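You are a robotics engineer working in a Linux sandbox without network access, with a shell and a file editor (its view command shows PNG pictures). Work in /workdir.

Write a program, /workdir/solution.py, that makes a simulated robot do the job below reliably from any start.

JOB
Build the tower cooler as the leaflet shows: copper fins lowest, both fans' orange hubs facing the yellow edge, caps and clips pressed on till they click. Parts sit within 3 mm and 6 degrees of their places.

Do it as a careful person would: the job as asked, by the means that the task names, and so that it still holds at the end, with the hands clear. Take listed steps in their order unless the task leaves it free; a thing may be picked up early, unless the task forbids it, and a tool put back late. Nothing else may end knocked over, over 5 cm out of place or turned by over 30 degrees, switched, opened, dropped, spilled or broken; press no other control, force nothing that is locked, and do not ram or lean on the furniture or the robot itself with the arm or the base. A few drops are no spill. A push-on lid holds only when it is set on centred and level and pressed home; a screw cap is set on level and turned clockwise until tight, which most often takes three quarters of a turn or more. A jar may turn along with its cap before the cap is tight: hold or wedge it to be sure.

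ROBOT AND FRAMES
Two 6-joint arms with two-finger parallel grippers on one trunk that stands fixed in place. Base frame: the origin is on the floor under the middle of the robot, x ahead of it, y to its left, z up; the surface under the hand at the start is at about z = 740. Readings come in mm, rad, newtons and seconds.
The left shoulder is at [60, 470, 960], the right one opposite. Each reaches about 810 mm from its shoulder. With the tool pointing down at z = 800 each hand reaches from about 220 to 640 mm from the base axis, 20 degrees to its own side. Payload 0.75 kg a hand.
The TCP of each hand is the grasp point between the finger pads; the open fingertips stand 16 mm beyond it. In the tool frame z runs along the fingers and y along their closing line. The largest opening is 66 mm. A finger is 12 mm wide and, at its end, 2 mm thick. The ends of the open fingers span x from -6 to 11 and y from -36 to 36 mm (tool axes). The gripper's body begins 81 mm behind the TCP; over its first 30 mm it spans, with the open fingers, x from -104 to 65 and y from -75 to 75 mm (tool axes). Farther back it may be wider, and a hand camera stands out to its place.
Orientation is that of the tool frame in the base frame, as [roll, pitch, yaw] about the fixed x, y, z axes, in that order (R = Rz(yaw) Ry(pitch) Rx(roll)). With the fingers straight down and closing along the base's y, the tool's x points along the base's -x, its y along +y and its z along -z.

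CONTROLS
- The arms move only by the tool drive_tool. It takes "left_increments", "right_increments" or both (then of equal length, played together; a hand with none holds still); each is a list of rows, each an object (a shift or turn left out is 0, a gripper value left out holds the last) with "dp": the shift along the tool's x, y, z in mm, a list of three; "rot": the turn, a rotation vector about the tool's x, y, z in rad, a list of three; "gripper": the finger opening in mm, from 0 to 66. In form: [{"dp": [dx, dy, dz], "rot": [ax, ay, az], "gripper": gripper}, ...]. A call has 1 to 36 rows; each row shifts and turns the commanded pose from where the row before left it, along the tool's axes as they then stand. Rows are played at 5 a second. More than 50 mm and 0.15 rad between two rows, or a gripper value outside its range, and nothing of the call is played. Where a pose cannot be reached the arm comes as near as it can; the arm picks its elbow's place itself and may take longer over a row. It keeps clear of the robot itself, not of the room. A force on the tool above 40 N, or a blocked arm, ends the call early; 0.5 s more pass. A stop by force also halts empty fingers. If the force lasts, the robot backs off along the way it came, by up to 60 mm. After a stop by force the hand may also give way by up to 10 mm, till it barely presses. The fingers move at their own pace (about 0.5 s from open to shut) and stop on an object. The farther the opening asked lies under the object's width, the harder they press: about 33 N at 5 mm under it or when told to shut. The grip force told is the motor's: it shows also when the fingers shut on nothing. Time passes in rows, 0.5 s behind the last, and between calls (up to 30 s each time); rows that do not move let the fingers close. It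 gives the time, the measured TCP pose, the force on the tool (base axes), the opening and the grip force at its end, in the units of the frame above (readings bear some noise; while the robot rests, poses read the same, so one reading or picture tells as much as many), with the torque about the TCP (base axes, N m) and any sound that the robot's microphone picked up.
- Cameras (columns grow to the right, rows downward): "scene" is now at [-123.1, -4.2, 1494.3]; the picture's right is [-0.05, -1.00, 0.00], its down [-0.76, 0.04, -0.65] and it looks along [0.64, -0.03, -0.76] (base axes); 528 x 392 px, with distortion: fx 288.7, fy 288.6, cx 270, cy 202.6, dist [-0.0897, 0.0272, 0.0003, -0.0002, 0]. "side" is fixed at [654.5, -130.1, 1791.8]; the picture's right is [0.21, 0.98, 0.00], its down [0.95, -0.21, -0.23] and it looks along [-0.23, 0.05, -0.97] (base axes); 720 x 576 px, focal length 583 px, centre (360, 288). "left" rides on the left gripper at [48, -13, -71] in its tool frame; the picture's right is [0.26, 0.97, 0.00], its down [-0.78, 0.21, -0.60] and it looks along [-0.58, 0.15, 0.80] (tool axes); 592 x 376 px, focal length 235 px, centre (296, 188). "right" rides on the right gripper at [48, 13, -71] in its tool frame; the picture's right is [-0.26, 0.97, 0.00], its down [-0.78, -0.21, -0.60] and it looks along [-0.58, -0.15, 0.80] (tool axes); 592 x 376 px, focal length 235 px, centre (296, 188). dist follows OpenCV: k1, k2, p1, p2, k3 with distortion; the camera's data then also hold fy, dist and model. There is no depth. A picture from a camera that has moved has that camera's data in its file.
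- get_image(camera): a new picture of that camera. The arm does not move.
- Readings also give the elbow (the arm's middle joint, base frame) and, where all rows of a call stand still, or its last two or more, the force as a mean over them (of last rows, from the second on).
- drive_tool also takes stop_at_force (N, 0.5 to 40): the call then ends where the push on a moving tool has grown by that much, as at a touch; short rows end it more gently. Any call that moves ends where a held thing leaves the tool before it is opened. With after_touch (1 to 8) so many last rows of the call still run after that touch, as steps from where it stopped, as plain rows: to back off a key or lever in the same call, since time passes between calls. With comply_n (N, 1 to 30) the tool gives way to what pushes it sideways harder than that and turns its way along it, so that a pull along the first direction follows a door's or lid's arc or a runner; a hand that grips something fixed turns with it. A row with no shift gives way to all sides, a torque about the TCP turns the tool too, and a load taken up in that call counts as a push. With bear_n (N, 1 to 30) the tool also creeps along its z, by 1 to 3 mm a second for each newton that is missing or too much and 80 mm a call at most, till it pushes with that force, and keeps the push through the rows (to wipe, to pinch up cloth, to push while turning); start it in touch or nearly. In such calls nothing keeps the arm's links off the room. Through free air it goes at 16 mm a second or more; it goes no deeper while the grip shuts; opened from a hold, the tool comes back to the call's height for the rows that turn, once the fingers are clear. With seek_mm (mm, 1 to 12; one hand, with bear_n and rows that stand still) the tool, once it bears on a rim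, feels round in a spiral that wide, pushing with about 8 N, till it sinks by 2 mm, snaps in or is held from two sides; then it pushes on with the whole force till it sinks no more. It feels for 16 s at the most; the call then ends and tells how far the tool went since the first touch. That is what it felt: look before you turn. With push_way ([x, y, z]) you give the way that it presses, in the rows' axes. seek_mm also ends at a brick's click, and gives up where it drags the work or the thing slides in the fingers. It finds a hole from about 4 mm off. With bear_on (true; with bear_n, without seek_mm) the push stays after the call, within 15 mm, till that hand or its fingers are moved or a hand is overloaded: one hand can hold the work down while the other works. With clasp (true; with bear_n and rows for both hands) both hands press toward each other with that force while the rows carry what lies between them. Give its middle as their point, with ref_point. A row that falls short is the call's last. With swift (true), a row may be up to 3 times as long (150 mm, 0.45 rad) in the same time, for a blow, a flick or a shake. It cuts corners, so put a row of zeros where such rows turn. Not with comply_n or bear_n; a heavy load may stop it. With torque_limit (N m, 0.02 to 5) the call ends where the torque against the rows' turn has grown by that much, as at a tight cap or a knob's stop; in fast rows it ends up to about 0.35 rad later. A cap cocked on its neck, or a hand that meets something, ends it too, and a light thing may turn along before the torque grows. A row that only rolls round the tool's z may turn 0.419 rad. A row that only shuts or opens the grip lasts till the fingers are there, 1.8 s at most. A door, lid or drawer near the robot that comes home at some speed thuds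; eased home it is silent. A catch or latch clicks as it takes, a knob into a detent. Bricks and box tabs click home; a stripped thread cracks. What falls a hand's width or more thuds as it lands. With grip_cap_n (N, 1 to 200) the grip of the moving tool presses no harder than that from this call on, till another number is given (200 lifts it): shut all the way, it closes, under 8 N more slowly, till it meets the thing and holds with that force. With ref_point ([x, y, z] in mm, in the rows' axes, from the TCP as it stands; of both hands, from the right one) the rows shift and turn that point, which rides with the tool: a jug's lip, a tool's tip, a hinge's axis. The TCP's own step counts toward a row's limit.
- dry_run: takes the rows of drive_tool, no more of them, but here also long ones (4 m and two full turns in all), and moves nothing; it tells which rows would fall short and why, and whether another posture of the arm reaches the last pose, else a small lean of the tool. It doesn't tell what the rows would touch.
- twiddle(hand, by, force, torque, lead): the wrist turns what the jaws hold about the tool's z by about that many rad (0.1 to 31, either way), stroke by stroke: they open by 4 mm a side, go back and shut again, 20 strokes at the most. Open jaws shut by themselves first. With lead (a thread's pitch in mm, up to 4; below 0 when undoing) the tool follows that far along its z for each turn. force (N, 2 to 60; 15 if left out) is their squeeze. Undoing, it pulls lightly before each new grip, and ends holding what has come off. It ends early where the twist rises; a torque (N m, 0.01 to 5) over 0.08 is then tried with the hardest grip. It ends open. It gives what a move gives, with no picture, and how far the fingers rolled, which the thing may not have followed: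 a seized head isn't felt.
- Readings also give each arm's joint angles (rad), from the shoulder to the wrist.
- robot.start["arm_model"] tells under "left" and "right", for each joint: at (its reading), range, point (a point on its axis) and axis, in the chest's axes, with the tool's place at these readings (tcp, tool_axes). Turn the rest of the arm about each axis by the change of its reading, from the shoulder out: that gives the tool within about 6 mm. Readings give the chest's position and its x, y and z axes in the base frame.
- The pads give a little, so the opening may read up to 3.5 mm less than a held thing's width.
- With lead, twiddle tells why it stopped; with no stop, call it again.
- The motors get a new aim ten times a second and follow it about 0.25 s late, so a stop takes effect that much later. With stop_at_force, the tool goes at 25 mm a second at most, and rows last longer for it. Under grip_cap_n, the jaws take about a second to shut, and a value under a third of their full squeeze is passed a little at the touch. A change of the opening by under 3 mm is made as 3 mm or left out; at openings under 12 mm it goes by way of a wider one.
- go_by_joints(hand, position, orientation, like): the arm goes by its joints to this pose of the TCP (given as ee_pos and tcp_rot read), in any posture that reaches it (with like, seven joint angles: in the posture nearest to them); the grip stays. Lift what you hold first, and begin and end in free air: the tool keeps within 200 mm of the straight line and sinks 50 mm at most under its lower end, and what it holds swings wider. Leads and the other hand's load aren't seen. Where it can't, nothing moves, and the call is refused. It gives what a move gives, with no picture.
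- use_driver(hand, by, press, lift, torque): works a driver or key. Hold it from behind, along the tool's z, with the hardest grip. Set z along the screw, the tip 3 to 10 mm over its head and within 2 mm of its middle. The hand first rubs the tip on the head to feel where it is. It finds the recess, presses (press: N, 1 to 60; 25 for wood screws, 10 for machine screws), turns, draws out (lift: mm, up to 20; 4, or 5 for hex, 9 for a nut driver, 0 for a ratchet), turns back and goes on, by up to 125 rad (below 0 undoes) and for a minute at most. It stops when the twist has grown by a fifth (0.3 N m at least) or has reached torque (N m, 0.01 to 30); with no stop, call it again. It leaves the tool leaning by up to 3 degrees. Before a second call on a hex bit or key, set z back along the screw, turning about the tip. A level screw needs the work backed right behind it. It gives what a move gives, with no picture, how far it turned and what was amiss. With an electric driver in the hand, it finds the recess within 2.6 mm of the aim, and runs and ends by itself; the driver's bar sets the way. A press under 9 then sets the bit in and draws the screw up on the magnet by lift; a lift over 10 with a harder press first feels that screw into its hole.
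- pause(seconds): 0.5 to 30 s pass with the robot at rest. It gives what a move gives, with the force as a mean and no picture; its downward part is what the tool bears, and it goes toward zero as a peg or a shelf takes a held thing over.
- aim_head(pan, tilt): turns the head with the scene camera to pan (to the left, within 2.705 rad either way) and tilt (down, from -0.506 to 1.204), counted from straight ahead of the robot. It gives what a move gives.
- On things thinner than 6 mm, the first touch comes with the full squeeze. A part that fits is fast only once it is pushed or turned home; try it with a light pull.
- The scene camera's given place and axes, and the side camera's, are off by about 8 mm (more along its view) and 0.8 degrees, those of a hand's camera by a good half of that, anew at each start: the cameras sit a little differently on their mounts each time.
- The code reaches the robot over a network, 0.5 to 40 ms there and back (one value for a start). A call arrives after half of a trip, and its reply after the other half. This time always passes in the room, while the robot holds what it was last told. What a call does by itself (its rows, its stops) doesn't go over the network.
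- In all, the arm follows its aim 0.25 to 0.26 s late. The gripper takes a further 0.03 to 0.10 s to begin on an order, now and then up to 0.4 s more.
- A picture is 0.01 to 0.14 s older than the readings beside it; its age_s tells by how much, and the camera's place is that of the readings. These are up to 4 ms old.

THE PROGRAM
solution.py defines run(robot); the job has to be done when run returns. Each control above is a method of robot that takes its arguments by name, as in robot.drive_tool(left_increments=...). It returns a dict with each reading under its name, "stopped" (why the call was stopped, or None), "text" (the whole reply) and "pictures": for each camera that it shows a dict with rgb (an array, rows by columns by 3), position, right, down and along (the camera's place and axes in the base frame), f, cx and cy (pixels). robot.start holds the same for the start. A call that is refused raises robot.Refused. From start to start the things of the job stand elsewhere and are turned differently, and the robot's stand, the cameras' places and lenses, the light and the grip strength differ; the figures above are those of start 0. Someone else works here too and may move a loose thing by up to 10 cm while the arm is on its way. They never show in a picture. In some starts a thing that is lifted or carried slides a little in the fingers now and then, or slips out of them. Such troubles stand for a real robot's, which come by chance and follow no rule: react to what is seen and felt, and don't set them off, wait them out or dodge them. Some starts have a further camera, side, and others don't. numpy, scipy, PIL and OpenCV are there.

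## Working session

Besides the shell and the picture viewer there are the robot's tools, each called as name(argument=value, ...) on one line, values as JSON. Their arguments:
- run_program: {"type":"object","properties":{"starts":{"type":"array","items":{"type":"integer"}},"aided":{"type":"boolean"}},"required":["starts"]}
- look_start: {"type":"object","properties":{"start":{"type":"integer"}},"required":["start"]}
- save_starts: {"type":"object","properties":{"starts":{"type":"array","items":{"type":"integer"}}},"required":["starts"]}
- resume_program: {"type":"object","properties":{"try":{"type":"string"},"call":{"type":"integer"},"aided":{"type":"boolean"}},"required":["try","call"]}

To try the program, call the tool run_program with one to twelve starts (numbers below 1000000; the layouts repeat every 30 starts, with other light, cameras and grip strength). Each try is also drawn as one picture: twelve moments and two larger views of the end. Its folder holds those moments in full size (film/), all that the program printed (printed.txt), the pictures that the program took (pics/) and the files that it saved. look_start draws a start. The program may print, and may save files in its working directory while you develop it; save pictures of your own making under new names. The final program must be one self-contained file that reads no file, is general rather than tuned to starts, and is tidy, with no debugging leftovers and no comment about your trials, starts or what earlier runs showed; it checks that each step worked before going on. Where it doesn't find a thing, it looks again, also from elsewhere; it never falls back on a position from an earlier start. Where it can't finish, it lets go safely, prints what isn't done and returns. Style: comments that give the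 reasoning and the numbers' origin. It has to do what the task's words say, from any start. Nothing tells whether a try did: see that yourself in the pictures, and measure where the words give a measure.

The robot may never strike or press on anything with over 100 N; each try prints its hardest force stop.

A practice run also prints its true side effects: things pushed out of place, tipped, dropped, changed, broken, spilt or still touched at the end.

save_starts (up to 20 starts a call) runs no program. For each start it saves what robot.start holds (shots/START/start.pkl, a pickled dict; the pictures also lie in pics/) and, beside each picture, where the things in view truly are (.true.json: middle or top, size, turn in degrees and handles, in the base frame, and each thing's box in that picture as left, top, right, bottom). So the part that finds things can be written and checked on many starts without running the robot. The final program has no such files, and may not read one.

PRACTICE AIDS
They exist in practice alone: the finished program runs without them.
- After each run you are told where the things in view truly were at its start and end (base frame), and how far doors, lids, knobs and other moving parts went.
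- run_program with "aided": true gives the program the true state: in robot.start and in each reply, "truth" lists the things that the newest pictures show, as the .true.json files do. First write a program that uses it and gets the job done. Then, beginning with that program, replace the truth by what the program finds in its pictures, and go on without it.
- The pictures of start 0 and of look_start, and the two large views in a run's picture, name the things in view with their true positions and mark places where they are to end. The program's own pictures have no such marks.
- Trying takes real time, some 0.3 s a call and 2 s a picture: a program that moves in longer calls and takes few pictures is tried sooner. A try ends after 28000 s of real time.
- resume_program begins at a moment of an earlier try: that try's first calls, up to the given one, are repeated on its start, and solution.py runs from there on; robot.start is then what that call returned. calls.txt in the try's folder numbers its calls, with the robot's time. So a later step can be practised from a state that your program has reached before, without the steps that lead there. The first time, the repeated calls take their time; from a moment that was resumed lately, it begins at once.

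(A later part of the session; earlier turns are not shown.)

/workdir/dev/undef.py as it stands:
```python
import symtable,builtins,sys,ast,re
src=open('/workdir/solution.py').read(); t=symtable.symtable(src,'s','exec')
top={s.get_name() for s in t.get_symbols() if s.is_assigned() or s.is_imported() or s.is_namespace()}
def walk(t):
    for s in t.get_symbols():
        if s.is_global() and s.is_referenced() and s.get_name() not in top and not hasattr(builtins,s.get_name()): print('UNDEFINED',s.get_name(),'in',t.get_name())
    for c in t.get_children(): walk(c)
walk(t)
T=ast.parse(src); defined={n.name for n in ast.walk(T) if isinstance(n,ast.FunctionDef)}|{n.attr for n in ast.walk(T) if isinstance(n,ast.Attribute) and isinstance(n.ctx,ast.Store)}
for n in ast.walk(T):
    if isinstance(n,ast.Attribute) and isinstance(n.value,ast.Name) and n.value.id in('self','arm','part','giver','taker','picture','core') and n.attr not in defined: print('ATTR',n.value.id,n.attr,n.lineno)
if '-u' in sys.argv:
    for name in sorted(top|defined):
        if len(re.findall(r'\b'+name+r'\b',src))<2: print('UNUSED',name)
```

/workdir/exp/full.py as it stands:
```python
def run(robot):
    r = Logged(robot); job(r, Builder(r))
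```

```bash
cd /workdir && ls && wc -l src/* exp/full.py exp/logger.py && cat mk.sh
```

```text
__pycache__
dev
exp
mk.sh
pics
runs
shots
solution.py
src
src_v1
src_v2
start0
v
    70 src/a_geom.py
    93 src/b_shape.py
   136 src/c_parts.py
   193 src/d_picture.py
   251 src/e_arm.py
   198 src/f_sight.py
   141 src/g_world.py
   223 src/h_bench.py
   216 src/i_plan.py
   237 src/j_skills.py
   146 src/k_site.py
   178 src/l_fitting.py
   114 src/m_job.py
    11 src/z_run.py
     2 exp/full.py
    56 exp/logger.py
  2265 total
#!/bin/bash
# mk.sh exp/eN.py  -> experiment build ; no arg -> production build
cd /workdir; if [ -n "$1" ]; then cat src/[a-z]_*.py exp/logger.py $1 > solution.py; else cat src/[a-z]_*.py > solution.py; fi; python -m py_compile solution.py
python dev/undef.py
```

```bash
cd /workdir && cat src/l_fitting.py src/m_job.py src/z_run.py
```

```text
# ======================================================================================
# Fitting a part to the tower.  The rods' pointed tips catch a hole from 1.5 mm off, and the
# pockets' sloping rims a fan from 2 mm off.  The arm gives by about 1 mm for each newton,
# so aiming some millimetres past a rim is a gentle way to feel whether the load got by it.
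# ======================================================================================
NUDGES = [(0, 0), (0, 0), (1.3, 0), (-1.3, 0), (0, 1.3), (0, -1.3)]     # a fresh look first, then a little aside


class Fitter(Hauler):
    def vantage(self, arm, T, point):
        """The pose near T from which the camera, looking past the load, best fixes this point of the tower."""
        picture, best = copy.copy(arm.picture), (np.inf, T)
        lever = np.c_[np.eye(3), np.cross(np.eye(3), point)][:2]
        for aside in lattice((0, 25), (-75, -50, -25, 0, 25, 50, 75), (0, 30)):
            pose = shift(*aside[0] * unit(T[:3, 0] * (1, 1, 0)) + aside[1] * T[:3, 1] + aside[2] * UP) @ T
            if not arm.reaches(pose, 3):
                continue
            picture.camera = pose @ arm.mount
            e = picture.edges_of(self.tower, self.core.pose, [(SHAPES[arm.load.kind], pose @ arm.grasp)])
            if len(e) > 40:
                J = picture.linearise(e, self.core.pose)[2]
                variance = inv(J.T @ (J * e[:, 13:]) / 9 + np.diag(np.array([10, 10, 1.5, 0.004, 0.004, 0.1]) ** -2.0))
                doubt = np.trace(lever @ variance @ lever.T) + (0.004 * norm(aside)) ** 2
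                if doubt < best[0]:
                    best = doubt, pose
        print("   vantage %.2f" % np.sqrt(best[0]), offset(T, best[1])[:3])
        return best[1]

    def seated(self, arm, seat):
        """The hand's pose with its load on this seat."""
        return self.core.pose @ seat @ inv(arm.grasp)

    def height_over(self, arm, T):
        return (arm.pose @ arm.grasp - T @ arm.grasp)[2, 3]

    def take_aim(self, arm, seat, entry):
        """Look at the load and the tower from over the place where they first meet, `entry` above the seat."""
        self.other(arm).park()
        arm.travel(self.vantage(arm, shift(z=entry + 18) @ self.seated(arm, seat), seat[:3, 3] + entry * UP))
        picture = self.regard_load(arm)
        if not self.measure(picture, self.core, 10, (-4, 0, 4), [(SHAPES[arm.load.kind], arm.pose @ arm.grasp)], least=0.45):
            raise self.lose(self.core)

    def hover(self, arm, T, entry):
        """Come down to just over `entry`.  Ever smaller steps keep the joints' friction on one side,
        so that each step can correct the last."""
        for height in (16, 11, 8, 6, 4.5, 3, 2):
            arm.move(shift(z=entry + height) @ T, pace=15)
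            miss = (arm.pose @ arm.grasp - T @ arm.grasp)[:3, 3]
            if height <= 6 and norm(miss[:2]) < 0.5:
                break
        print("   hover h", height, "miss", miss - entry * UP)

    def sinks(self, arm, T, height, slack):
        """Lower the load to this height over pose T; whether it gets within `slack` of it."""
        arm.move(shift(z=height) @ T, pace=5 if self.height_over(arm, T) - height < 25 else 10, free=False)
        print("   sinks to %.1f: %.1f" % (height, self.height_over(arm, T)), (offset(T, arm.pose) * (1, 1, 0, 57, 57, 57))[[0, 1, 3, 4, 5]], arm.clicked)
        return self.height_over(arm, T) < height + slack

    def thread(self, arm, seat):
        """Slide a plate down the six rods."""
        entry = ROD_TOP - seat[2, 3]
        for nudge in NUDGES:
            self.take_aim(arm, seat, entry)
            T = self.seated(arm, seat @ shift(*nudge))
            self.hover(arm, T, entry)
            if self.sinks(arm, T, entry - 9, 4.5) and (self.sinks(arm, T, -3, 6.5) or self.sinks(arm, T, -10, 13.5)):
                return
            arm.move(shift(z=entry + 18) @ T, pace=10)
        raise Trouble("the %s does not go onto the rods" % arm.load.kind)

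    def stir(self, arm, T, force, radius):
        """Bear down from the present height over pose T and circle, which lets a load slide off a slope or a ledge."""
        T, k = shift(z=(arm.pose - T)[2, 3]) @ T, np.arange(13)
        places = radius * np.minimum(1, (12 - k) / 4)[:, None] * np.c_[np.cos(k * np.pi / 4), np.sin(k * np.pi / 4)]
        arm.follow([arm.joints_for(shift(*place) @ T) for place in places], free=False, press=force)

    def works_down(self, arm, T, force, radius, height):
        """Stir for as long as the load keeps sinking; whether it gets down to this height over pose T."""
        stalls = 0
        while stalls < 2:
            before = self.height_over(arm, T)
            self.stir(arm, T, force, radius + stalls)
            print("   stir %.1f -> %.1f" % (before, self.height_over(arm, T)), (arm.pose - T)[:2, 3], arm.reply[arm.side + "_force"], arm.clicked)
            if self.height_over(arm, T) < height:
                return True
            stalls += before - self.height_over(arm, T) < 1
        return False

    def slot(self, arm, seat):
        """Lower a fan along the stack into its pocket.  There it has to step outward, off the deck's edge."""
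        outward, entry = np.sign(seat[1, 3]), STACK_TOP - seat[2, 3]
        for along in (0, 0, 3, -3):
            self.take_aim(arm, seat, entry)
            T = self.seated(arm, shift(along, 3 * outward) @ seat)
            self.hover(arm, T, entry)
            if self.sinks(arm, T, entry - 10, 5):
                T = self.seated(arm, shift(along, -0.5 * outward) @ seat)
                for height in (25, 12, 6, 3, -3):
                    arm.move(shift(z=POCKET_DEPTH + height) @ T, pace=12, free=False)
                if self.works_down(arm, self.seated(arm, shift(y=outward) @ seat), 4, 2, 3):
                    # A fan that rests on a corner swings in the fingers and only seems to sink.
                    self.regard_load(arm)
                    if lean(arm.pose @ arm.grasp) < 4 * DEG:
                        return
            arm.move(shift(z=entry + 18) @ T, pace=12)
        raise Trouble("the fan does not go into its pocket")

    def push(self, arm, T, forces):
        """Push straight down over pose T with each force in turn, until there is a click."""
        for force in forces:
            if arm.clicked or abs(arm.reply[arm.side + "_force"][2]) > 33:      # the robot stops itself at 40 N
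                break
            q = arm.joints_for(shift(z=(arm.pose - T)[2, 3]) @ T)
            lead = arm.strain(q, -force * UP)
            arm.drive([q - sag(q) + lead + np.clip(lead / 0.01, -1, 1) * PLAY] * 2)
            print("   push", force, (arm.pose - T)[:3, 3], arm.reply[arm.side + "_force"], arm.opening, arm.clicked)
        arm.drive([arm.q - sag(arm.q)] * 2)

    def snap_on(self, arm, seat):
        """Put a cap or a clip on its rod, and push as hard as the pads' friction allows."""
        entry = ROD_TOP - seat[2, 3]
        first = entry + 5 * (arm.load.kind == "clip")       # its legs meet the fans before that
        arm.clicked = False
        for nudge in NUDGES:
            self.take_aim(arm, seat, first)
            T = self.seated(arm, seat) @ shift(*nudge)
            self.hover(arm, T, first)
            self.sinks(arm, T, entry - 3, 0)
            if self.works_down(arm, T, 3, 1.5, 3.5) or arm.clicked:
                self.push(arm, T, (6, 9, 12, 14))
                if arm.clicked or self.height_over(arm, T) < 4:
                    return
            arm.move(shift(z=first + 18) @ T, pace=10)
        raise Trouble("the %s does not go onto its rod" % arm.load.kind)

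    def press_home(self, arm, kind, seat):
        """Press on the top with the shut fingertips.  Their lower corner goes on the middle, or the part would cock."""
        pose, T = self.core.pose @ seat, self.seated(arm, seat)
        corner = min(carry(T, [TIP + (x, 0, 0.057 * x) for x in (-4.5, 4.5)]), key=lambda point: point[2])
        T = shift(*np.r_[pose[:2, 3], corners_of(kind, pose)[:, 2].max()] - corner) @ T
        arm.move(shift(z=22) @ T, grip=0)
        self.hover(arm, T, 3)
        arm.move(T, pace=4, free=False)
        self.push(arm, T, (6, 10, 14, 18, 22, 26, 30))
        arm.move(shift(z=22) @ T)

    def tug(self, arm, seat):
        """Grip the part on its rod and pull lightly; whether it is fast.  If not, push it on afresh."""
        T = self.core.pose @ seat @ inv(arm.held)
        arm.move(shift(z=25) @ T, grip=arm.hold.width + 9)
        self.hover(arm, T, 0)
        arm.move(shift(z=0.5) @ T, free=False)
        arm.set_grip(0)
        T = arm.pose
        arm.move(shift(z=5.5) @ T, pace=3, free=False)
        rise = (arm.pose - T)[2, 3]
        print("   tug", rise, arm.opening, arm.reply[arm.side + "_force"])
        if rise > 2.5:
            self.works_down(arm, T, 3, 1, 2)
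        self.push(arm, T, (6, 9, 12, 14))
        arm.set_grip(arm.hold.width + 9)
        arm.move(shift(z=25) @ T)
        return rise < 2

    def over_seat(self, arm, kind, seat):
        """Look for a part on its seat or above it; its pose, or None."""
        shape, entry, pose = SHAPES[kind], ROD_TOP - seat[2, 3], self.core.pose @ seat
        arm.travel(arm.drawn_in(shift(z=entry + 20) @ self.seated(arm, seat)), floor=TABLE + ROD_TOP + 18)
        picture = self.look(arm)
        self.measure(picture, self.core, 6, (0,), [(shape, pose)])
        fits = [picture.fit(shape, shift(z=rise) @ self.core.pose @ seat, (1.5, 1.5, 2.5, 0.03, 0.03, 0.02), screens=[(self.tower, self.core.pose)])
                for rise in np.arange(0, entry + 4, 5)]
        fit = max(fits, key=lambda fit: fit.share + 0.1 * (fit is fits[0]))
        print("   over_seat", kind, round(fit.share, 2), round(fit.seen), fits.index(fit), offset(self.core.pose @ seat, fit.pose) * (1, 1, 1, 57, 57, 57))
        return fit.pose if fit.share > 0.55 else None


# ======================================================================================
# The job.  These are the leaflet's steps, each with its seat on the core.
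# ======================================================================================
STEPS = ([("cradle", shift(z=BLOCK_TOP))]
         + [(kind, shift(z=BLOCK_TOP + CRADLE_DECK + LAYER * k)) for k, kind in enumerate(["copper"] * 2 + ["aluminium"] * 4 + ["cover"])]
         + [("cap", shift(x, y, SOCKET_SEAT)) for x, y in PIPES]
         + [("fan", shift(0, y, BLOCK_TOP + POCKET_FLOOR)) for y in (-POCKET_Y, POCKET_Y)]
         + [("clip", shift(x, y, SOCKET_SEAT)) for x, y in POSTS])


class Builder(Fitter):
    def fit_part(self, kind, seat):
        """Fetch a part, put it on, and check it.  Only then does it count as part of the tower."""
        turns = {"fan": (0,), "cap": range(0, 360, 15)}.get(kind, (0, 180))     # those that make no difference
        arm, goal = self.fetch(kind, [(0, self.core.pose @ seat @ turn(z=a * DEG)) for a in turns], ROD_TOP - seat[2, 3] + 22)
        part, seat, felt = arm.load, inv(self.core.pose) @ goal, True
        try:
            {"cap": self.snap_on, "clip": self.snap_on, "fan": self.slot}.get(kind, self.thread)(arm, seat)
        except Trouble:
            if arm.holds_on() or norm((arm.pose @ arm.grasp - self.core.pose @ seat)[:2, 3]) > 40:
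                raise
            felt = False        # it slipped out over the tower, and may have fallen into place
        part.pose = self.core.pose @ seat
        self.lost.append(part)
        self.let_go(arm, 8)
        pose = self.over_seat(arm, kind, seat)
        if pose is None:
            if self.find_again(part, everywhere=not felt):
                return self.lost.remove(part)
            if not felt:
                raise Failure("a %s has been dropped and cannot be found" % kind)
        elif norm((pose - self.core.pose @ seat)[:3, 3]) > (7 if felt else 4.5):
            part.pose, part.flat = pose, False
            self.loose.append(part)
            return self.lost.remove(part)
        self.lost.remove(part)
        self.add_to_tower(kind, seat)
        if kind in ("cap", "clip"):
            for _ in range(3):
                if not arm.clicked:
                    self.press_home(arm, kind, seat)
                if arm.clicked or self.tug(arm, seat) or arm.clicked:
                    return
            print("A %s is on its rod but does not click." % kind)

    def withdraw(self):
        """After trouble: note what has slipped away, and draw empty hands back."""
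        for arm in self.arms:
            part, arm.load = arm.load, None
            if part is not None:
                arm.set_grip(0)
                if arm.holds_on():
                    arm.load = part
                    continue
                part.pose = arm.pose @ arm.grasp
                self.lost.append(part)
            elif arm.grip == 0 and arm.opening > 1:
                arm.set_grip(min(WIDEST, arm.opening + 10))
            if norm((arm.pose - self.other(arm).pose)[:3, 3]) < 150:
                arm.move(arm.drawn_in(arm.pose @ shift(z=-60)), pace=15)
            elif arm.lowest(arm.pose) < CRUISE - 10:
                arm.move(arm.raised(arm.pose), pace=15)

    def unload(self):
        """Set down what is still in hand, as nearly upright as the grip allows."""
        for arm in self.arms:
            for tilt in (0, 10, 90, 100, 180):
                if arm.load is not None:
                    spots = self.handy_spots(arm.load, on_mat(arm.load.kind, tilt), arm=arm)
                    _, goal = self.best_goal(arm, arm.grasp, arm.hold.width, spots, 25)
                    if goal is not None:
                        self.put(arm, goal)
            if arm.load is not None:
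                raise Failure("there is no room to set the %s down" % arm.load.kind)

    def recover(self):
        """Get back to a state in which the hands are empty and all parts' places are known."""
        self.withdraw()
        for part in sorted(self.lost, key=lambda part: part is not self.core):
            if part is not self.core:
                self.unload()
            if not self.find_again(part):
                raise Failure("a %s cannot be found" % part.kind)
            self.lost.remove(part)
            self.sited &= part is not self.core
        self.unload()

    def build(self):
        self.survey()
        for number, (kind, seat) in enumerate(STEPS):
            self.do_step(number, kind, seat)

    def do_step(self, number, kind, seat):
        for attempt in range(12):
            try:
                if attempt or self.lost:
                    self.recover()
                if not self.sited:
                    self.site_core()
                if len(self.built) == number:
                    self.fit_part(kind, seat)
                if len(self.built) > number:
                    return
            except Trouble as trouble:
                print("Once more, as %s." % trouble)
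        raise Failure("the %s could not be put on" % kind)

    def stand_back(self):
        self.withdraw()
        self.unload()
        for arm in self.arms:
            arm.park()


def run(robot):
    builder = Builder(robot)
    for action in (builder.build, builder.stand_back):
        try:
            action()
        except (Failure, Trouble, robot.Refused) as failure:
            print("Stopped, as %s." % failure)
    left = [kind for kind, _ in STEPS[len(builder.built):]]
    print("Not put on: %s." % ", ".join(left) if left else "The cooler is built.")
```

```bash
cd /workdir && cat src/a_geom.py src/c_parts.py src/e_arm.py exp/logger.py exp/full.py
```

```text
import collections
import copy
import functools
import re

import cv2
import numpy as np
from scipy.spatial import cKDTree
from scipy.spatial.transform import Rotation

# ======================================================================================
# Geometry.  Lengths are in mm, angles in rad, and a pose is a 4 x 4 matrix.
# ======================================================================================
DEG = np.pi / 180
UP = np.array([0.0, 0.0, 1.0])
norm = np.linalg.norm
inv = np.linalg.inv


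def unit(v):
    v = np.asarray(v, float)
    return v / np.maximum(norm(v, axis=-1, keepdims=True), 1e-12)


def wrap(a, period=2 * np.pi):
    return (a + period / 2) % period - period / 2


def shift(x=0.0, y=0.0, z=0.0):
    T = np.eye(4)
    T[:3, 3] = x, y, z
    return T


def turn(x=0.0, y=0.0, z=0.0):
    """The pose turned by this rotation vector."""
    T = np.eye(4)
    T[:3, :3] = cv2.Rodrigues(np.array([x, y, z], float))[0]
    return T


def step(v):
    """The pose for a six-vector: a shift, then a rotation vector."""
    return shift(*v[:3]) @ turn(*v[3:])


def offset(A, B):
    """The six-vector that leads from pose A to pose B, in A's axes."""
    D = inv(A) @ B
    return np.r_[D[:3, 3], Rotation.from_matrix(D[:3, :3]).as_rotvec()]


def carry(T, points):
    return np.asarray(points, float) @ T[:3, :3].T + T[:3, 3]


def heading(T, axis=0):
    return np.arctan2(T[1, axis], T[0, axis])


def lean(T):
    """The angle between a pose's z axis and the vertical."""
    return np.arccos(np.clip(T[2, 2], -1, 1))


def level(T, z=None):
    """The same place and heading, standing upright (and at height z, if given)."""
    return shift(T[0, 3], T[1, 3], T[2, 3] if z is None else z) @ turn(z=heading(T))


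# ======================================================================================
# The parts.  Sizes were measured with the hand cameras.  Each origin is the middle of the
# underside; x is the plates' long way, and the yellow edge and the hubs face -y.
# ======================================================================================
PIPES = [(-17.0, -12.0), (17.0, -12.0), (-17.0, 12.0), (17.0, 12.0)]   # these take the caps
POSTS = [(-34.0, 0.0), (34.0, 0.0)]                                    # these take the clips
ROD_TOP = 112.0
BLOCK_TOP = 28.0        # the cradle sits on the core's copper block
CRADLE_DECK = 16.0      # the fin packs sit on the cradle's deck
POCKET_FLOOR = 9.0
POCKET_DEPTH = 13.0
POCKET_Y = 35.0
PLATE = 8.0             # thickness of a fin pack and of the cover
LAYER = 8.45            # and their distance in the stack
STACK_TOP = BLOCK_TOP + CRADLE_DECK + 6 * LAYER + PLATE
SOCKET_SEAT = ROD_TOP - 8       # a rod goes 8 mm deep into a cap or a clip
FAN_FACE = shift(z=40) @ turn(x=90 * DEG)


def drilled(shape, z):
    for x, y in PIPES + POSTS:
        shape.mark(circle(x, y, 3.25, 12), z, weight=1.3)
    return shape


def core_shape():
    s = Shape(3.0).prism(rectangle(-64.8, 64.8, -55.1, 55.1), 0, 15.6, weights=(0.4, 0.4, 1))
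    s.mark(rectangle(-60.4, 60.4, -55.3, -47.7), 16.1)
    s.prism(rectangle(-39.6, 39.6, -19.3, 19.3), 15.6, 28.3, weights=(0.3, 0.3, 1))
    for x0, x1 in ((-59.8, -41), (41, 59.8)):
        s.prism(rectangle(x0, x1, -11.8, 11.8), 15.6, 23.3, weights=(0, 0, 0.6))
    for x, y in PIPES + POSTS:
        s.prism(circle(x, y, 2.95, 12), 28.3, ROD_TOP - 2.2, weights=(0.5, 1, 0))
        s.prism(circle(x, y, 2.95, 12), ROD_TOP - 2.2, ROD_TOP, circle(x, y, 1.7, 12))
    return s


def cradle_shape():
    s = Shape(3.0).prism(rectangle(-44.1, 44.1, -51, 51), 0, POCKET_FLOOR, weights=(0.6, 0.6, 0))
    s.prism(rectangle(-44.1, 44.1, -22.1, 22.1, 2.2), POCKET_FLOOR, CRADLE_DECK, weights=(0.3, 0, 1))
    for flip in (np.eye(4), turn(z=np.pi)):
        for wall, rim in (((-44.1, 44.1, 48.1, 51), (-44.1, 44.1, 49.6, 51)),
                          ((40.5, 44.1, 24.8, 48.1), (42.5, 44.1, 24.8, 48.1)),
                          ((-44.1, -40.5, 24.8, 48.1), (-44.1, -42.5, 24.8, 48.1))):
            s.prism(rectangle(*wall), POCKET_FLOOR, 17.5, frame=flip, weights=(0, 0, 0))
            s.prism(rectangle(*wall), 17.5, 22, rectangle(*rim), flip, weights=(0.3, 0, 0.3))
    return drilled(s, CRADLE_DECK)


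def plate_shape(corner):
    return drilled(Shape().prism(rectangle(-40.05, 40.05, -22.05, 22.05, corner), 0, PLATE, weights=(0.5, 0.3, 1)), PLATE)


def fan_shape():
    """From above only the short edges tell where a fan is along its length, so they count more."""
    s = Shape().prism(rectangle(-40, 40, -40, 40, 4), -12.5, 12.5, frame=FAN_FACE, weights=(1, 3, 1))
    for face in (FAN_FACE, FAN_FACE @ turn(y=np.pi)):
        s.mark(circle(0, 0, 38, 40), 12.5, face, 0.5)
    return s.mark(circle(0, 0, 13, 24), 12.5, FAN_FACE)


def clip_shape():
    s = Shape(2.0).prism(rectangle(-5, 5, -51.5, 51.5), 14.7, 24)
    s.prism(circle(0, 0, 5.9), 0, 14.7, weights=(1, 1, 0))
    for flip in (np.eye(4), turn(z=np.pi)):
        s.line(*carry(flip, [(-5, 51.5, 24), (5, 51.5, 24)]), flip[:3, 1], UP, weight=3)     # as with a fan
        s.prism(rectangle(-5, 5, 48.2, 51.5), 5.2, 14.7, frame=flip, weights=(0, 1, 0))
        s.prism(rectangle(-5, 5, 50.8, 51.5), 1.4, 5.2, rectangle(-5, 5, 48.2, 51.5), flip, (0.6, 0.6, 0))
    return s


def cap_shape():
    """The sides mirror whatever is around, so the flat top counts most."""
    s = Shape(1.2).prism(circle(0, 0, 6, 24), 0, 11, weights=(0.6, 0.6, 0))
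    s.mark(circle(0, 0, 3.2, 12), 0, turn(x=np.pi))
    return s.prism(circle(0, 0, 6, 24), 11, 12.3, circle(0, 0, 5.05, 24), weights=(0.6, 0, 1))


SHAPES = {"core": core_shape(), "cradle": cradle_shape(), "copper": plate_shape(2.3), "aluminium": plate_shape(2.3),
          "cover": plate_shape(4.0), "fan": fan_shape(), "clip": clip_shape(), "cap": cap_shape()}

# The fingers are wedges that toe in by 6 degrees, so they hold with their tips.  The middle
# of the tips' edge lies beside the TCP.
TIP = np.array([3.6, 0.0, 15.4])
PALM = -73.5        # along the tool's z: where the rods' tops were felt to touch between the fingers


def finger_shape(opening):
    return fingers_at(round(2 * opening) / 2)


@functools.lru_cache(None)
def fingers_at(opening):
    s = Shape(3.0)
    for side in (-1, 1):
        def section(x0, x1, y0, y1):
            return rectangle(x0, x1, *sorted([side * (opening / 2 + y0), side * (opening / 2 + y1)]))
        s.prism(section(-28.4, 12.9, 5.7, 25.8), -55, 0, section(-4.95, 4.95, -0.07, 1.8),
                shift(*TIP) @ turn(y=-0.057), (0, 1, 1))
        s.prism(section(-16, 29.2, 5.7, 36), -48.6, -37.6, section(-14, 21.2, 5.7, 25), weights=(0, 0, 0))
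        s.prism(section(-18, 29.2, 5.7, 36), -64.6, -48.6, weights=(0, 0, 0))
    return s


def box_points(x0, x1, y0, y1, z0, z1):
    """Points about 10 mm apart on a box's faces."""
    ticks = [np.linspace(a, b, int((b - a) / 10) + 2) for a, b in ((x0, x1), (y0, y1), (z0, z1))]
    grid = np.stack(np.meshgrid(*ticks), -1).reshape(-1, 3)
    return grid[((grid == (x0, y0, z0)) | (grid == (x1, y1, z1))).any(1)]


# Behind the fingers: the rail, a pad on one side, the camera on the other, and the wrist.
HAND_BODY = np.vstack([box_points(-30, 28, -75, 75, -102, -78), box_points(-104, -40, -26, 26, -130, -86),
                       box_points(30, 68, -26, 26, -92, -64), box_points(-32, 32, -32, 32, -230, -110)])


def finger_points(opening):
    """Points on the fingers, closest together near the tips."""
    up = np.array([0, 2, 4, 7, 10, 14, 19, 25, 33, 44, 55, 66, 80, 93])[:, None, None]
    x = np.interp(up, (0, 55, 64, 80, 93), (-1.4, -22, -22, -22, -22)), np.interp(up, (0, 50, 64, 80), (8.6, 19, 29, 29))
    y = np.interp(up, (0, 55), (0, 5.7)), np.interp(up, (0, 55, 64), (1.9, 25.8, 30))
    grid = np.broadcast_arrays(x[0] + (x[1] - x[0]) * np.linspace(0, 1, 4)[:, None],
                               opening / 2 + y[0] + (y[1] - y[0]) * np.array([0, 1]), TIP[2] - up)
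    points = np.stack(grid, -1).reshape(-1, 3)
    return np.vstack([points, points * (1, -1, 1)])


def hand_points(opening):
    return np.vstack([finger_points(opening), HAND_BODY])


def clears_rods(tool, opening):
    """Whether a hand with this pose on the core misses the rods, which could pass between its points."""
    axes = carry(inv(tool), [(x, y, z) for x, y in PIPES + POSTS for z in np.linspace(BLOCK_TOP, ROD_TOP, 22)])
    return finger_shape(opening).depth(axes).max() < -5.5 and (axes[np.abs(axes[:, 0]) < 72, 2] > PALM - 0.5).all()

# ======================================================================================
# The arms.  Link sizes and joint ranges are those of robot.start["arm_model"].
# ======================================================================================
TABLE = 740.0
CRUISE = TABLE + 140    # hands and loads travel above this: the finished tower is 126 high
UPPER_ARM, FOREARM, HAND, ELBOW_BEND = 305.85, 300.0, 199.75, 0.19596
REACH = 598.0           # of the wrist's centre, a little short of the stretched arm
# The robot keeps these points of a hand (x, y, z in the tool frame) at least so far ahead of its
# trunk, unless they are above it; both from dry runs.
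TRUNK_LIMITS, TRUNK_TOP = np.array([(0, 0, 15, 175), (0, 75, -90, 175), (0, -75, -90, 175), (0, 0, -HAND, 210)]), 1040.0
JOINT_AXES = (2, 1, 1, 2, 1, 2)
JOINT_RANGES = np.array([[-2.9, -1.7, 0.1, -2.9, 0.15, -2.9], [2.9, 1.15, 3.0, 2.9, 2.1, 2.9]])
# A joint stands still until its aim is this far ahead of it (measured by coming to the same
# pose from both sides).
PLAY = np.array([3.5, 11.5, 6.0, 2.5, 1.0, 4.5]) * 1e-3

STIFFNESS = np.array([87, 290, 190, 77, 200, 40]) * 1e3     # N mm per rad, from the joints' lag under a known pull


class Trouble(Exception):
    """Something did not go as planned; the step is begun again from what can be seen."""


class Failure(Exception):
    """The job cannot be finished."""


def pose_from(position, axes):
    T = shift(*position)
    T[:3, :3] = Rotation.from_matrix(axes).as_matrix()
    return T


def camera_pose(data):
    return pose_from(data["position"], np.c_[data["right"], data["down"], data["along"]])


def pointing_down(yaw, pitch=0.0):
    """The tool's axes when its camera looks toward `yaw` and its tips swing that way by `pitch`."""
    return turn(z=yaw) @ turn(y=np.pi - pitch)


def sag(q):
    """How far the joints hang from their aims under the arm's own weight (measured)."""
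    return np.array([0, 6 + 15 * np.sin(q[1] + ELBOW_BEND) + 6 * np.sin(q[1] + q[2]), 8.5, 0, -2, 0]) * 1e-3


class Arm:
    """Poses are true ones: `errors` (six joint zeros, a shift of the shoulder and a misfit of the
    hand, all learnt from pictures) stand between them and the joint readings q."""

    def __init__(self, robot, side):
        self.robot, self.side = robot, side
        self.shoulder = np.array([60.0, 470.0 if side == "left" else -470.0, 960.0])
        self.errors = np.zeros(15)
        self.load = None        # the part in the fingers
        self.grasp = None       # that part's pose in the tool frame
        self.held = None        # and the pose that was planned
        self.hold = None        # how it is held
        self.picture = None     # the first picture with it
        self.clicked = False    # whether a click was heard since this was last cleared
        self.read(robot.pause(seconds=0.5))
        self.aim, self.grip = self.q - sag(self.q), self.opening     # what the motors were last told
        data = robot.get_image(camera=side)["pictures"][side]
        self.told_mount = inv(self.chain(self.q)[-1]) @ camera_pose(data)
        self.mount, self.mount_share = camera_mount(data, self.opening, self.told_mount)

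    def read(self, reply):
        self.reply = reply
        self.clicked |= bool(re.search("heard:.*(snap|click)", reply["text"]))
        axes = Rotation.from_euler("xyz", reply[self.side + "_tcp_rot"]).as_matrix()
        self.q = self.inverse(pose_from(reply[self.side + "_ee_pos"], axes))
        self.opening = reply[self.side + "_gripper_width"]

    # ---- kinematics
    def chain(self, q):
        """The frames of the six joints and of the tool."""
        waist = shift(*self.shoulder) @ turn(z=q[0])
        shoulder = waist @ turn(y=q[1] + ELBOW_BEND)
        elbow = shoulder @ shift(z=UPPER_ARM) @ turn(y=q[2] - ELBOW_BEND)
        forearm = elbow @ turn(z=q[3])
        wrist = forearm @ shift(z=FOREARM) @ turn(y=q[4])
        hand = wrist @ turn(z=q[5])
        return waist, shoulder, elbow, forearm, wrist, hand, hand @ shift(z=HAND)

    def inverse(self, T):
        w = T[:3, 3] - HAND * T[:3, 2] - self.shoulder
        d, waist, rise = norm(w), np.arctan2(w[1], w[0]), np.arctan2(np.hypot(w[0], w[1]), w[2])
        upper = rise - np.arccos(np.clip((UPPER_ARM ** 2 + d * d - FOREARM ** 2) / (2 * UPPER_ARM * d), -1, 1))
        fore = rise + np.arccos(np.clip((FOREARM ** 2 + d * d - UPPER_ARM ** 2) / (2 * FOREARM * d), -1, 1))
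        M = (turn(z=waist) @ turn(y=fore))[:3, :3].T @ T[:3, :3]
        return np.array([waist, upper - ELBOW_BEND, fore - upper + ELBOW_BEND, np.arctan2(M[1, 2], M[0, 2]),
                         np.arccos(np.clip(M[2, 2], -1, 1)), np.arctan2(M[2, 1], -M[2, 0])])

    def pose_at(self, q):
        return shift(*self.errors[6:9]) @ self.chain(q + self.errors[:6])[-1] @ step(self.errors[9:])

    @property
    def pose(self):
        return self.pose_at(self.q)

    def joints_for(self, T):
        return self.inverse(shift(*-self.errors[6:9]) @ T @ inv(step(self.errors[9:]))) - self.errors[:6]

    def stretch(self, T):
        """How far the wrist's centre is from the shoulder at this pose."""
        return norm(T[:3, 3] - HAND * T[:3, 2] - self.shoulder - self.errors[6:9])

    def reaches(self, T, spare=0.0):
        """`spare` is kept in hand for corrections: mm of reach, and a hundredth as many rad."""
        x, _, z = carry(T, TRUNK_LIMITS[:, :3]).T
        if self.stretch(T) > REACH - spare or ((x < TRUNK_LIMITS[:, 3] + spare) & (z < TRUNK_TOP)).any():
            return False
        q = self.joints_for(T)
        return bool((q > JOINT_RANGES[0] + spare / 100).all() and (q < JOINT_RANGES[1] - spare / 100).all())

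    def drawn_in(self, T):
        """The pose moved level toward the shoulder as far as is needed to reach it."""
        w = T[:3, 3] - HAND * T[:3, 2] - self.shoulder - self.errors[6:9]
        excess = norm(w[:2]) - np.sqrt(max((REACH - 3) ** 2 - w[2] ** 2, 1.0))
        return shift(*-unit(w[:2]) * max(excess, 0.0)) @ T

    def strain(self, q, force):
        """How far the joints' aims must lead for the fingertips to exert this force."""
        frames = self.chain(q)
        tips = carry(frames[-1], TIP)
        return np.array([np.cross(tips - T[:3, 3], force) @ T[:3, k] for T, k in zip(frames, JOINT_AXES)]) / STIFFNESS

    # ---- motion
    def drive(self, aims, grip=None, delay=0):
        """Send joint aims as rows, and a new opening after `delay` of them.  A call that ends early
        or falls short leaves the aim unknown."""
        T, rows, firsts = self.chain(self.aim)[-1], [], []
        for q in aims:
            firsts.append(len(rows))
            goal, excess = self.chain(q)[-1], np.inf
            while excess > 1:
                d = offset(T, goal)
                excess = max(norm(d[:3]) / 48, norm(d[3:]) / 0.145, 1)
                d = np.r_[(d[:3] / excess).round(1), (d[3:] / excess).round(3)]     # so that rounding cannot add up
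                rows.append({"dp": d[:3].tolist(), "rot": d[3:].tolist()})
                T = T @ step(d)
        if grip is not None:
            rows[firsts[delay]]["gripper"] = self.grip = float(grip)
        self.aim = self.inverse(T)
        for i in range(0, len(rows), 36):
            self.read(self.robot.drive_tool(**{self.side + "_increments": rows[i:i + 36]}))
            if self.reply["stopped"] or "out of reach" in self.reply["text"]:
                self.aim = self.q - sag(self.q)
                raise Trouble("the %s arm %s" % (self.side, (self.reply["stopped"] or "fell short").split(";")[0]))
        if self.load is not None and not self.holds_on():
            raise Trouble("the %s has left the fingers" % self.load.kind)

    def holds_on(self):
        return self.opening > 0.6 * self.hold.width - 1

    def follow(self, path, grip=None, free=True, delay=0, press=0.0):
        """Go through these joint readings, pressing down with so many newtons.  A joint that has to move
        or to press is aimed ahead by its play; any other at the middle of it, where friction holds it still."""
        lead, aims, strain = np.zeros(6), [], self.strain(path[0], -press * UP)
        for before, q in zip([self.q] + path, path):
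            lead = np.clip(lead + (q - before) / 1e-3, -1, 1)
            aims.append(q - sag(q) + strain + np.clip(np.rint(lead * 0.7) + strain / 0.01, -1, 1) * PLAY)
        self.drive(aims + [aims[-1]] * (len(aims) > 2), grip, delay)
        if free:
            # What is left over in free air shows that the robot's aim isn't quite where we take it to be.
            self.aim = self.aim + 0.7 * np.clip(self.q - path[-1], -0.03, 0.03) * (np.abs(lead) > 0.7)

    def paced(self, corners, pace):
        """Rows along a chain of joint readings, at most `pace` mm and pace / 320 rad each."""
        corners = np.array(corners)
        poses = [self.chain(q)[-1] for q in corners]
        steps = [max(norm(d[:3]), 320 * norm(d[3:]), 1e-6) for d in map(offset, poses, poses[1:])]
        way = np.r_[0, np.cumsum(steps)]
        n = int(np.ceil(way[-1] / pace))
        speed = np.minimum(1, np.minimum(np.arange(n + 2) + 1, n + 2 - np.arange(n + 2)) / 3) if n > 1 else np.ones(1)
        speed = np.insert(speed, len(speed) // 2, np.ones(max(0, int(np.ceil(way[-1] / pace - speed.sum())))))
        marks = np.cumsum(speed) / speed.sum() * way[-1]
        return list(np.array([np.interp(marks, way, column) for column in corners.T]).T)

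    def straight(self, A, B):
        """Joint readings along the straight way from A to B."""
        d = offset(A, B)
        n = int(max(norm(d[:3]) / 8, norm(d[3:]) / 0.05)) + 1
        return [self.joints_for(self.drawn_in(A @ step(d * k / n))) if k < n else self.joints_for(B) for k in range(1, n + 1)]

    def move(self, *poses, pace=25.0, grip=None, free=True):
        """Go in straight lines through these poses."""
        if not self.reaches(poses[-1], -5):
            raise Trouble("the %s arm cannot reach a pose" % self.side)
        corners = [self.q]
        for A, B in zip((self.pose,) + poses, poses):
            corners += self.straight(A, B)
        if np.abs(np.diff(corners, axis=0)).max() > 0.5:
            raise Trouble("the %s wrist would have to flip" % self.side)
        self.follow(self.paced(corners, pace), grip, free)

    def set_grip(self, opening):
        self.drive([self.aim] * 4, opening)

    def lowest(self, T):
        """The height of the lowest point of the hand or its load."""
        points = hand_points(self.opening)
        if self.load is not None:
            points = np.vstack([points] + [carry(self.grasp, corners) for _, _, corners in SHAPES[self.load.kind].solids])
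        return carry(T, points)[:, 2].min()

    def raised(self, T, floor=CRUISE):
        return self.drawn_in(shift(z=max(0.0, floor - self.lowest(T))) @ T)

    def travel(self, T, grip=None, floor=CRUISE):
        """Rise, swing over by the joints (which keeps the wrist inside its range), and come down."""
        if not self.reaches(T, -5):
            raise Trouble("the %s arm cannot reach a pose" % self.side)
        here = self.pose
        start, end = self.raised(here, floor), self.raised(T, floor)
        q0, q1 = self.joints_for(start), self.joints_for(end)
        over = [self.joints_for(self.raised(self.pose_at(q0 + (q1 - q0) * t), floor)) for t in np.linspace(0, 1, 13)[1:]]
        corners = [self.q] + self.straight(here, start) + over + self.straight(end, T)
        path = self.paced(corners, 40.0 if self.load is None else 30.0)
        # The fingers move only when they are clear of everything.
        self.follow(path, grip, delay=next((k for k, q in enumerate(path) if self.lowest(self.pose_at(q)) > floor - 15), 0))

    def park(self):
        """Fold up beside the work, where the other arm never comes."""
        rest = shift(270, self.shoulder[1] * 1.1, 960) @ pointing_down(0.0)
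        if norm(self.pose[:3, 3] - rest[:3, 3]) > 60:
            self.travel(rest)

    # ---- looking
    def look(self):
        data = self.robot.get_image(camera=self.side)["pictures"][self.side]
        self.q = self.inverse(camera_pose(data) @ inv(self.told_mount))
        picture = Picture(data, self.pose @ self.mount)
        picture.blind = picture.outline(finger_shape(self.opening), self.pose, 3)
        picture.arm, picture.q = self, self.q
        return picture

    def viewpoint(self, target, distance, yaw=None, pitch=0.0, floor=CRUISE):
        """A pose that shows `target` in the clear band above the fingers, as nearly as wished."""
        outward = np.arctan2(*(np.asarray(target[:2]) - self.shoulder[:2])[::-1])
        ray = self.mount[:3, :3] @ unit([0.0, -0.46, 1.0])
        for more in np.arange(0, 60, 5) * DEG:
            for share in (1.0, 0.6, 0.3, 0.0):
                T = pointing_down(outward + share * wrap((outward if yaw is None else yaw) - outward), pitch + more)
                sight = T[:3, :3] @ ray
                T[:3, 3] = target - distance * sight - T[:3, :3] @ self.mount[:3, 3]
                T[:3, 3] += sight * max(0.0, floor - self.lowest(T)) / sight[2]
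                if self.reaches(T, 3):
                    return T
        return None

# ---------------- dev logger
import pickle, time, traceback
np.set_printoptions(precision=2, suppress=True, linewidth=200)
import builtins
_dbg = open('debug.txt', 'w'); _R = []
def print(*a):
    builtins.print('%4d' % (_R[0].n if _R else 0), *a, file=_dbg, flush=True)
    if not str(a[0]).startswith(('  ', 'route')): builtins.print(_R[0].n if _R else 0, str(' '.join(map(str, a)))[-400:] if 'Traceback' in str(a[0]) else ' '.join(map(str, a))[:90])
class Logged:
    def __init__(s, r): s.r = r; s.start = r.start; s.Refused = r.Refused; s.log = []; s.truth = r.start.get('truth'); s.n = 0; _R.append(s)
    def __getattr__(s, name):
        f = getattr(s.r, name)
        def call(**kw):
            out = f(**kw); s.n += 1
            e = dict(name=name, kw=kw, out={k: v for k, v in out.items() if k != 'pictures'}, n=s.n)
            if out.get('truth'): s.truth = out['truth']
            for l in out['text'].split('\n'):
                if l.startswith('heard'): print('   ' + l)
            e['out']['pictures'] = {c: {**p, 'rgb': cv2.imencode('.png', np.asarray(p['rgb']))[1].tobytes()} for c, p in (out.get('pictures') or {}).items() if name == 'get_image'}
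            s.log.append(e); return out
        return call
    def save(s): pickle.dump(s.log, open('log.pkl', 'wb'))
NAME={'cooler core':'core','fan cradle':'cradle','copper fin pack':'copper','aluminium fin pack':'aluminium','top cover':'cover','cooler fan':'fan','pipe cap':'cap','fan clip':'clip'}
def save_state(b, n):
    pickle.dump(dict(arms=[{k: getattr(a, k) for k in ('side','shoulder','errors','q','aim','grip','opening','told_mount','mount')} for a in b.arms], sited=b.sited,
                     parts=[(p.kind, p.pose) for p in b.standing()], extra=[(p.height, p.flat) for p in b.standing()], lost=[(p.kind, p.pose) for p in b.lost], mat=b.mat, built=b.built), open('state_%d.pkl' % n, 'wb'))
def load_state(r, run, start, n):
    import glob
    d = pickle.load(open(glob.glob('/workdir/runs/%03d_start%d/state_%d.pkl' % (run, start, n))[0], 'rb'))
    real = Arm.__init__
    def fake(s, robot, side):
        s.grip = 0; s.__dict__.update(next(a for a in d['arms'] if a['side'] == side)); s.robot = robot; s.load = s.grasp = s.held = s.hold = s.picture = None; s.clicked = False
    Arm.__init__ = fake; b = Builder(r); Arm.__init__ = real
    parts = [Stay(k, T) for k, T in d['parts']]; b.core = next(p for p in parts if p.kind == 'core'); b.loose = [p for p in parts if p.kind != 'core']; b.mat = d['mat']
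    for p, (h, f) in zip(parts, d.get('extra', ())): p.height, p.flat = h, f
    b.sited = d.get('sited', True); b.lost = [Stay(k, T) for k, T in d.get('lost', ())]
    for k, T in d['built']: b.add_to_tower(k, T)
    if r is not None: r.n = n
    return b
def tru(r, kind): return [(t['centre'], t['yaw'], t['tilt'], t['foot_top_z']) for t in r.truth if NAME.get(t['name']) == kind]
def job(r, b, upto=16, survey=True):
    t = time.process_time()
    try:
        if survey: b.survey(); print('  survey', len(b.loose), [p.kind for p in b.lost])
        for k, (kind, seat) in list(enumerate(STEPS))[len(b.built):upto]:
            print('  STEP', k, kind); save_state(b, r.n); b.do_step(k, kind, seat)
    except Failure as e: print('FAIL', e)
    except Exception: print(traceback.format_exc())
    save_state(b, r.n)
    try:
        b.withdraw(); b.unload(); a = b.nearest_arm(b.core.pose[:3, 3])
        for yaw in (0.9, -0.9): b.view(a, b.core.pose[:3, 3] + 70 * UP, 230, yaw)
        b.stand_back(); r.get_image(camera='scene')
    except Exception: print(traceback.format_exc())
    print('built %d cpu %.0f' % (len(b.built), time.process_time() - t)); r.save()
def run(robot):
    r = Logged(robot); job(r, Builder(r))
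```

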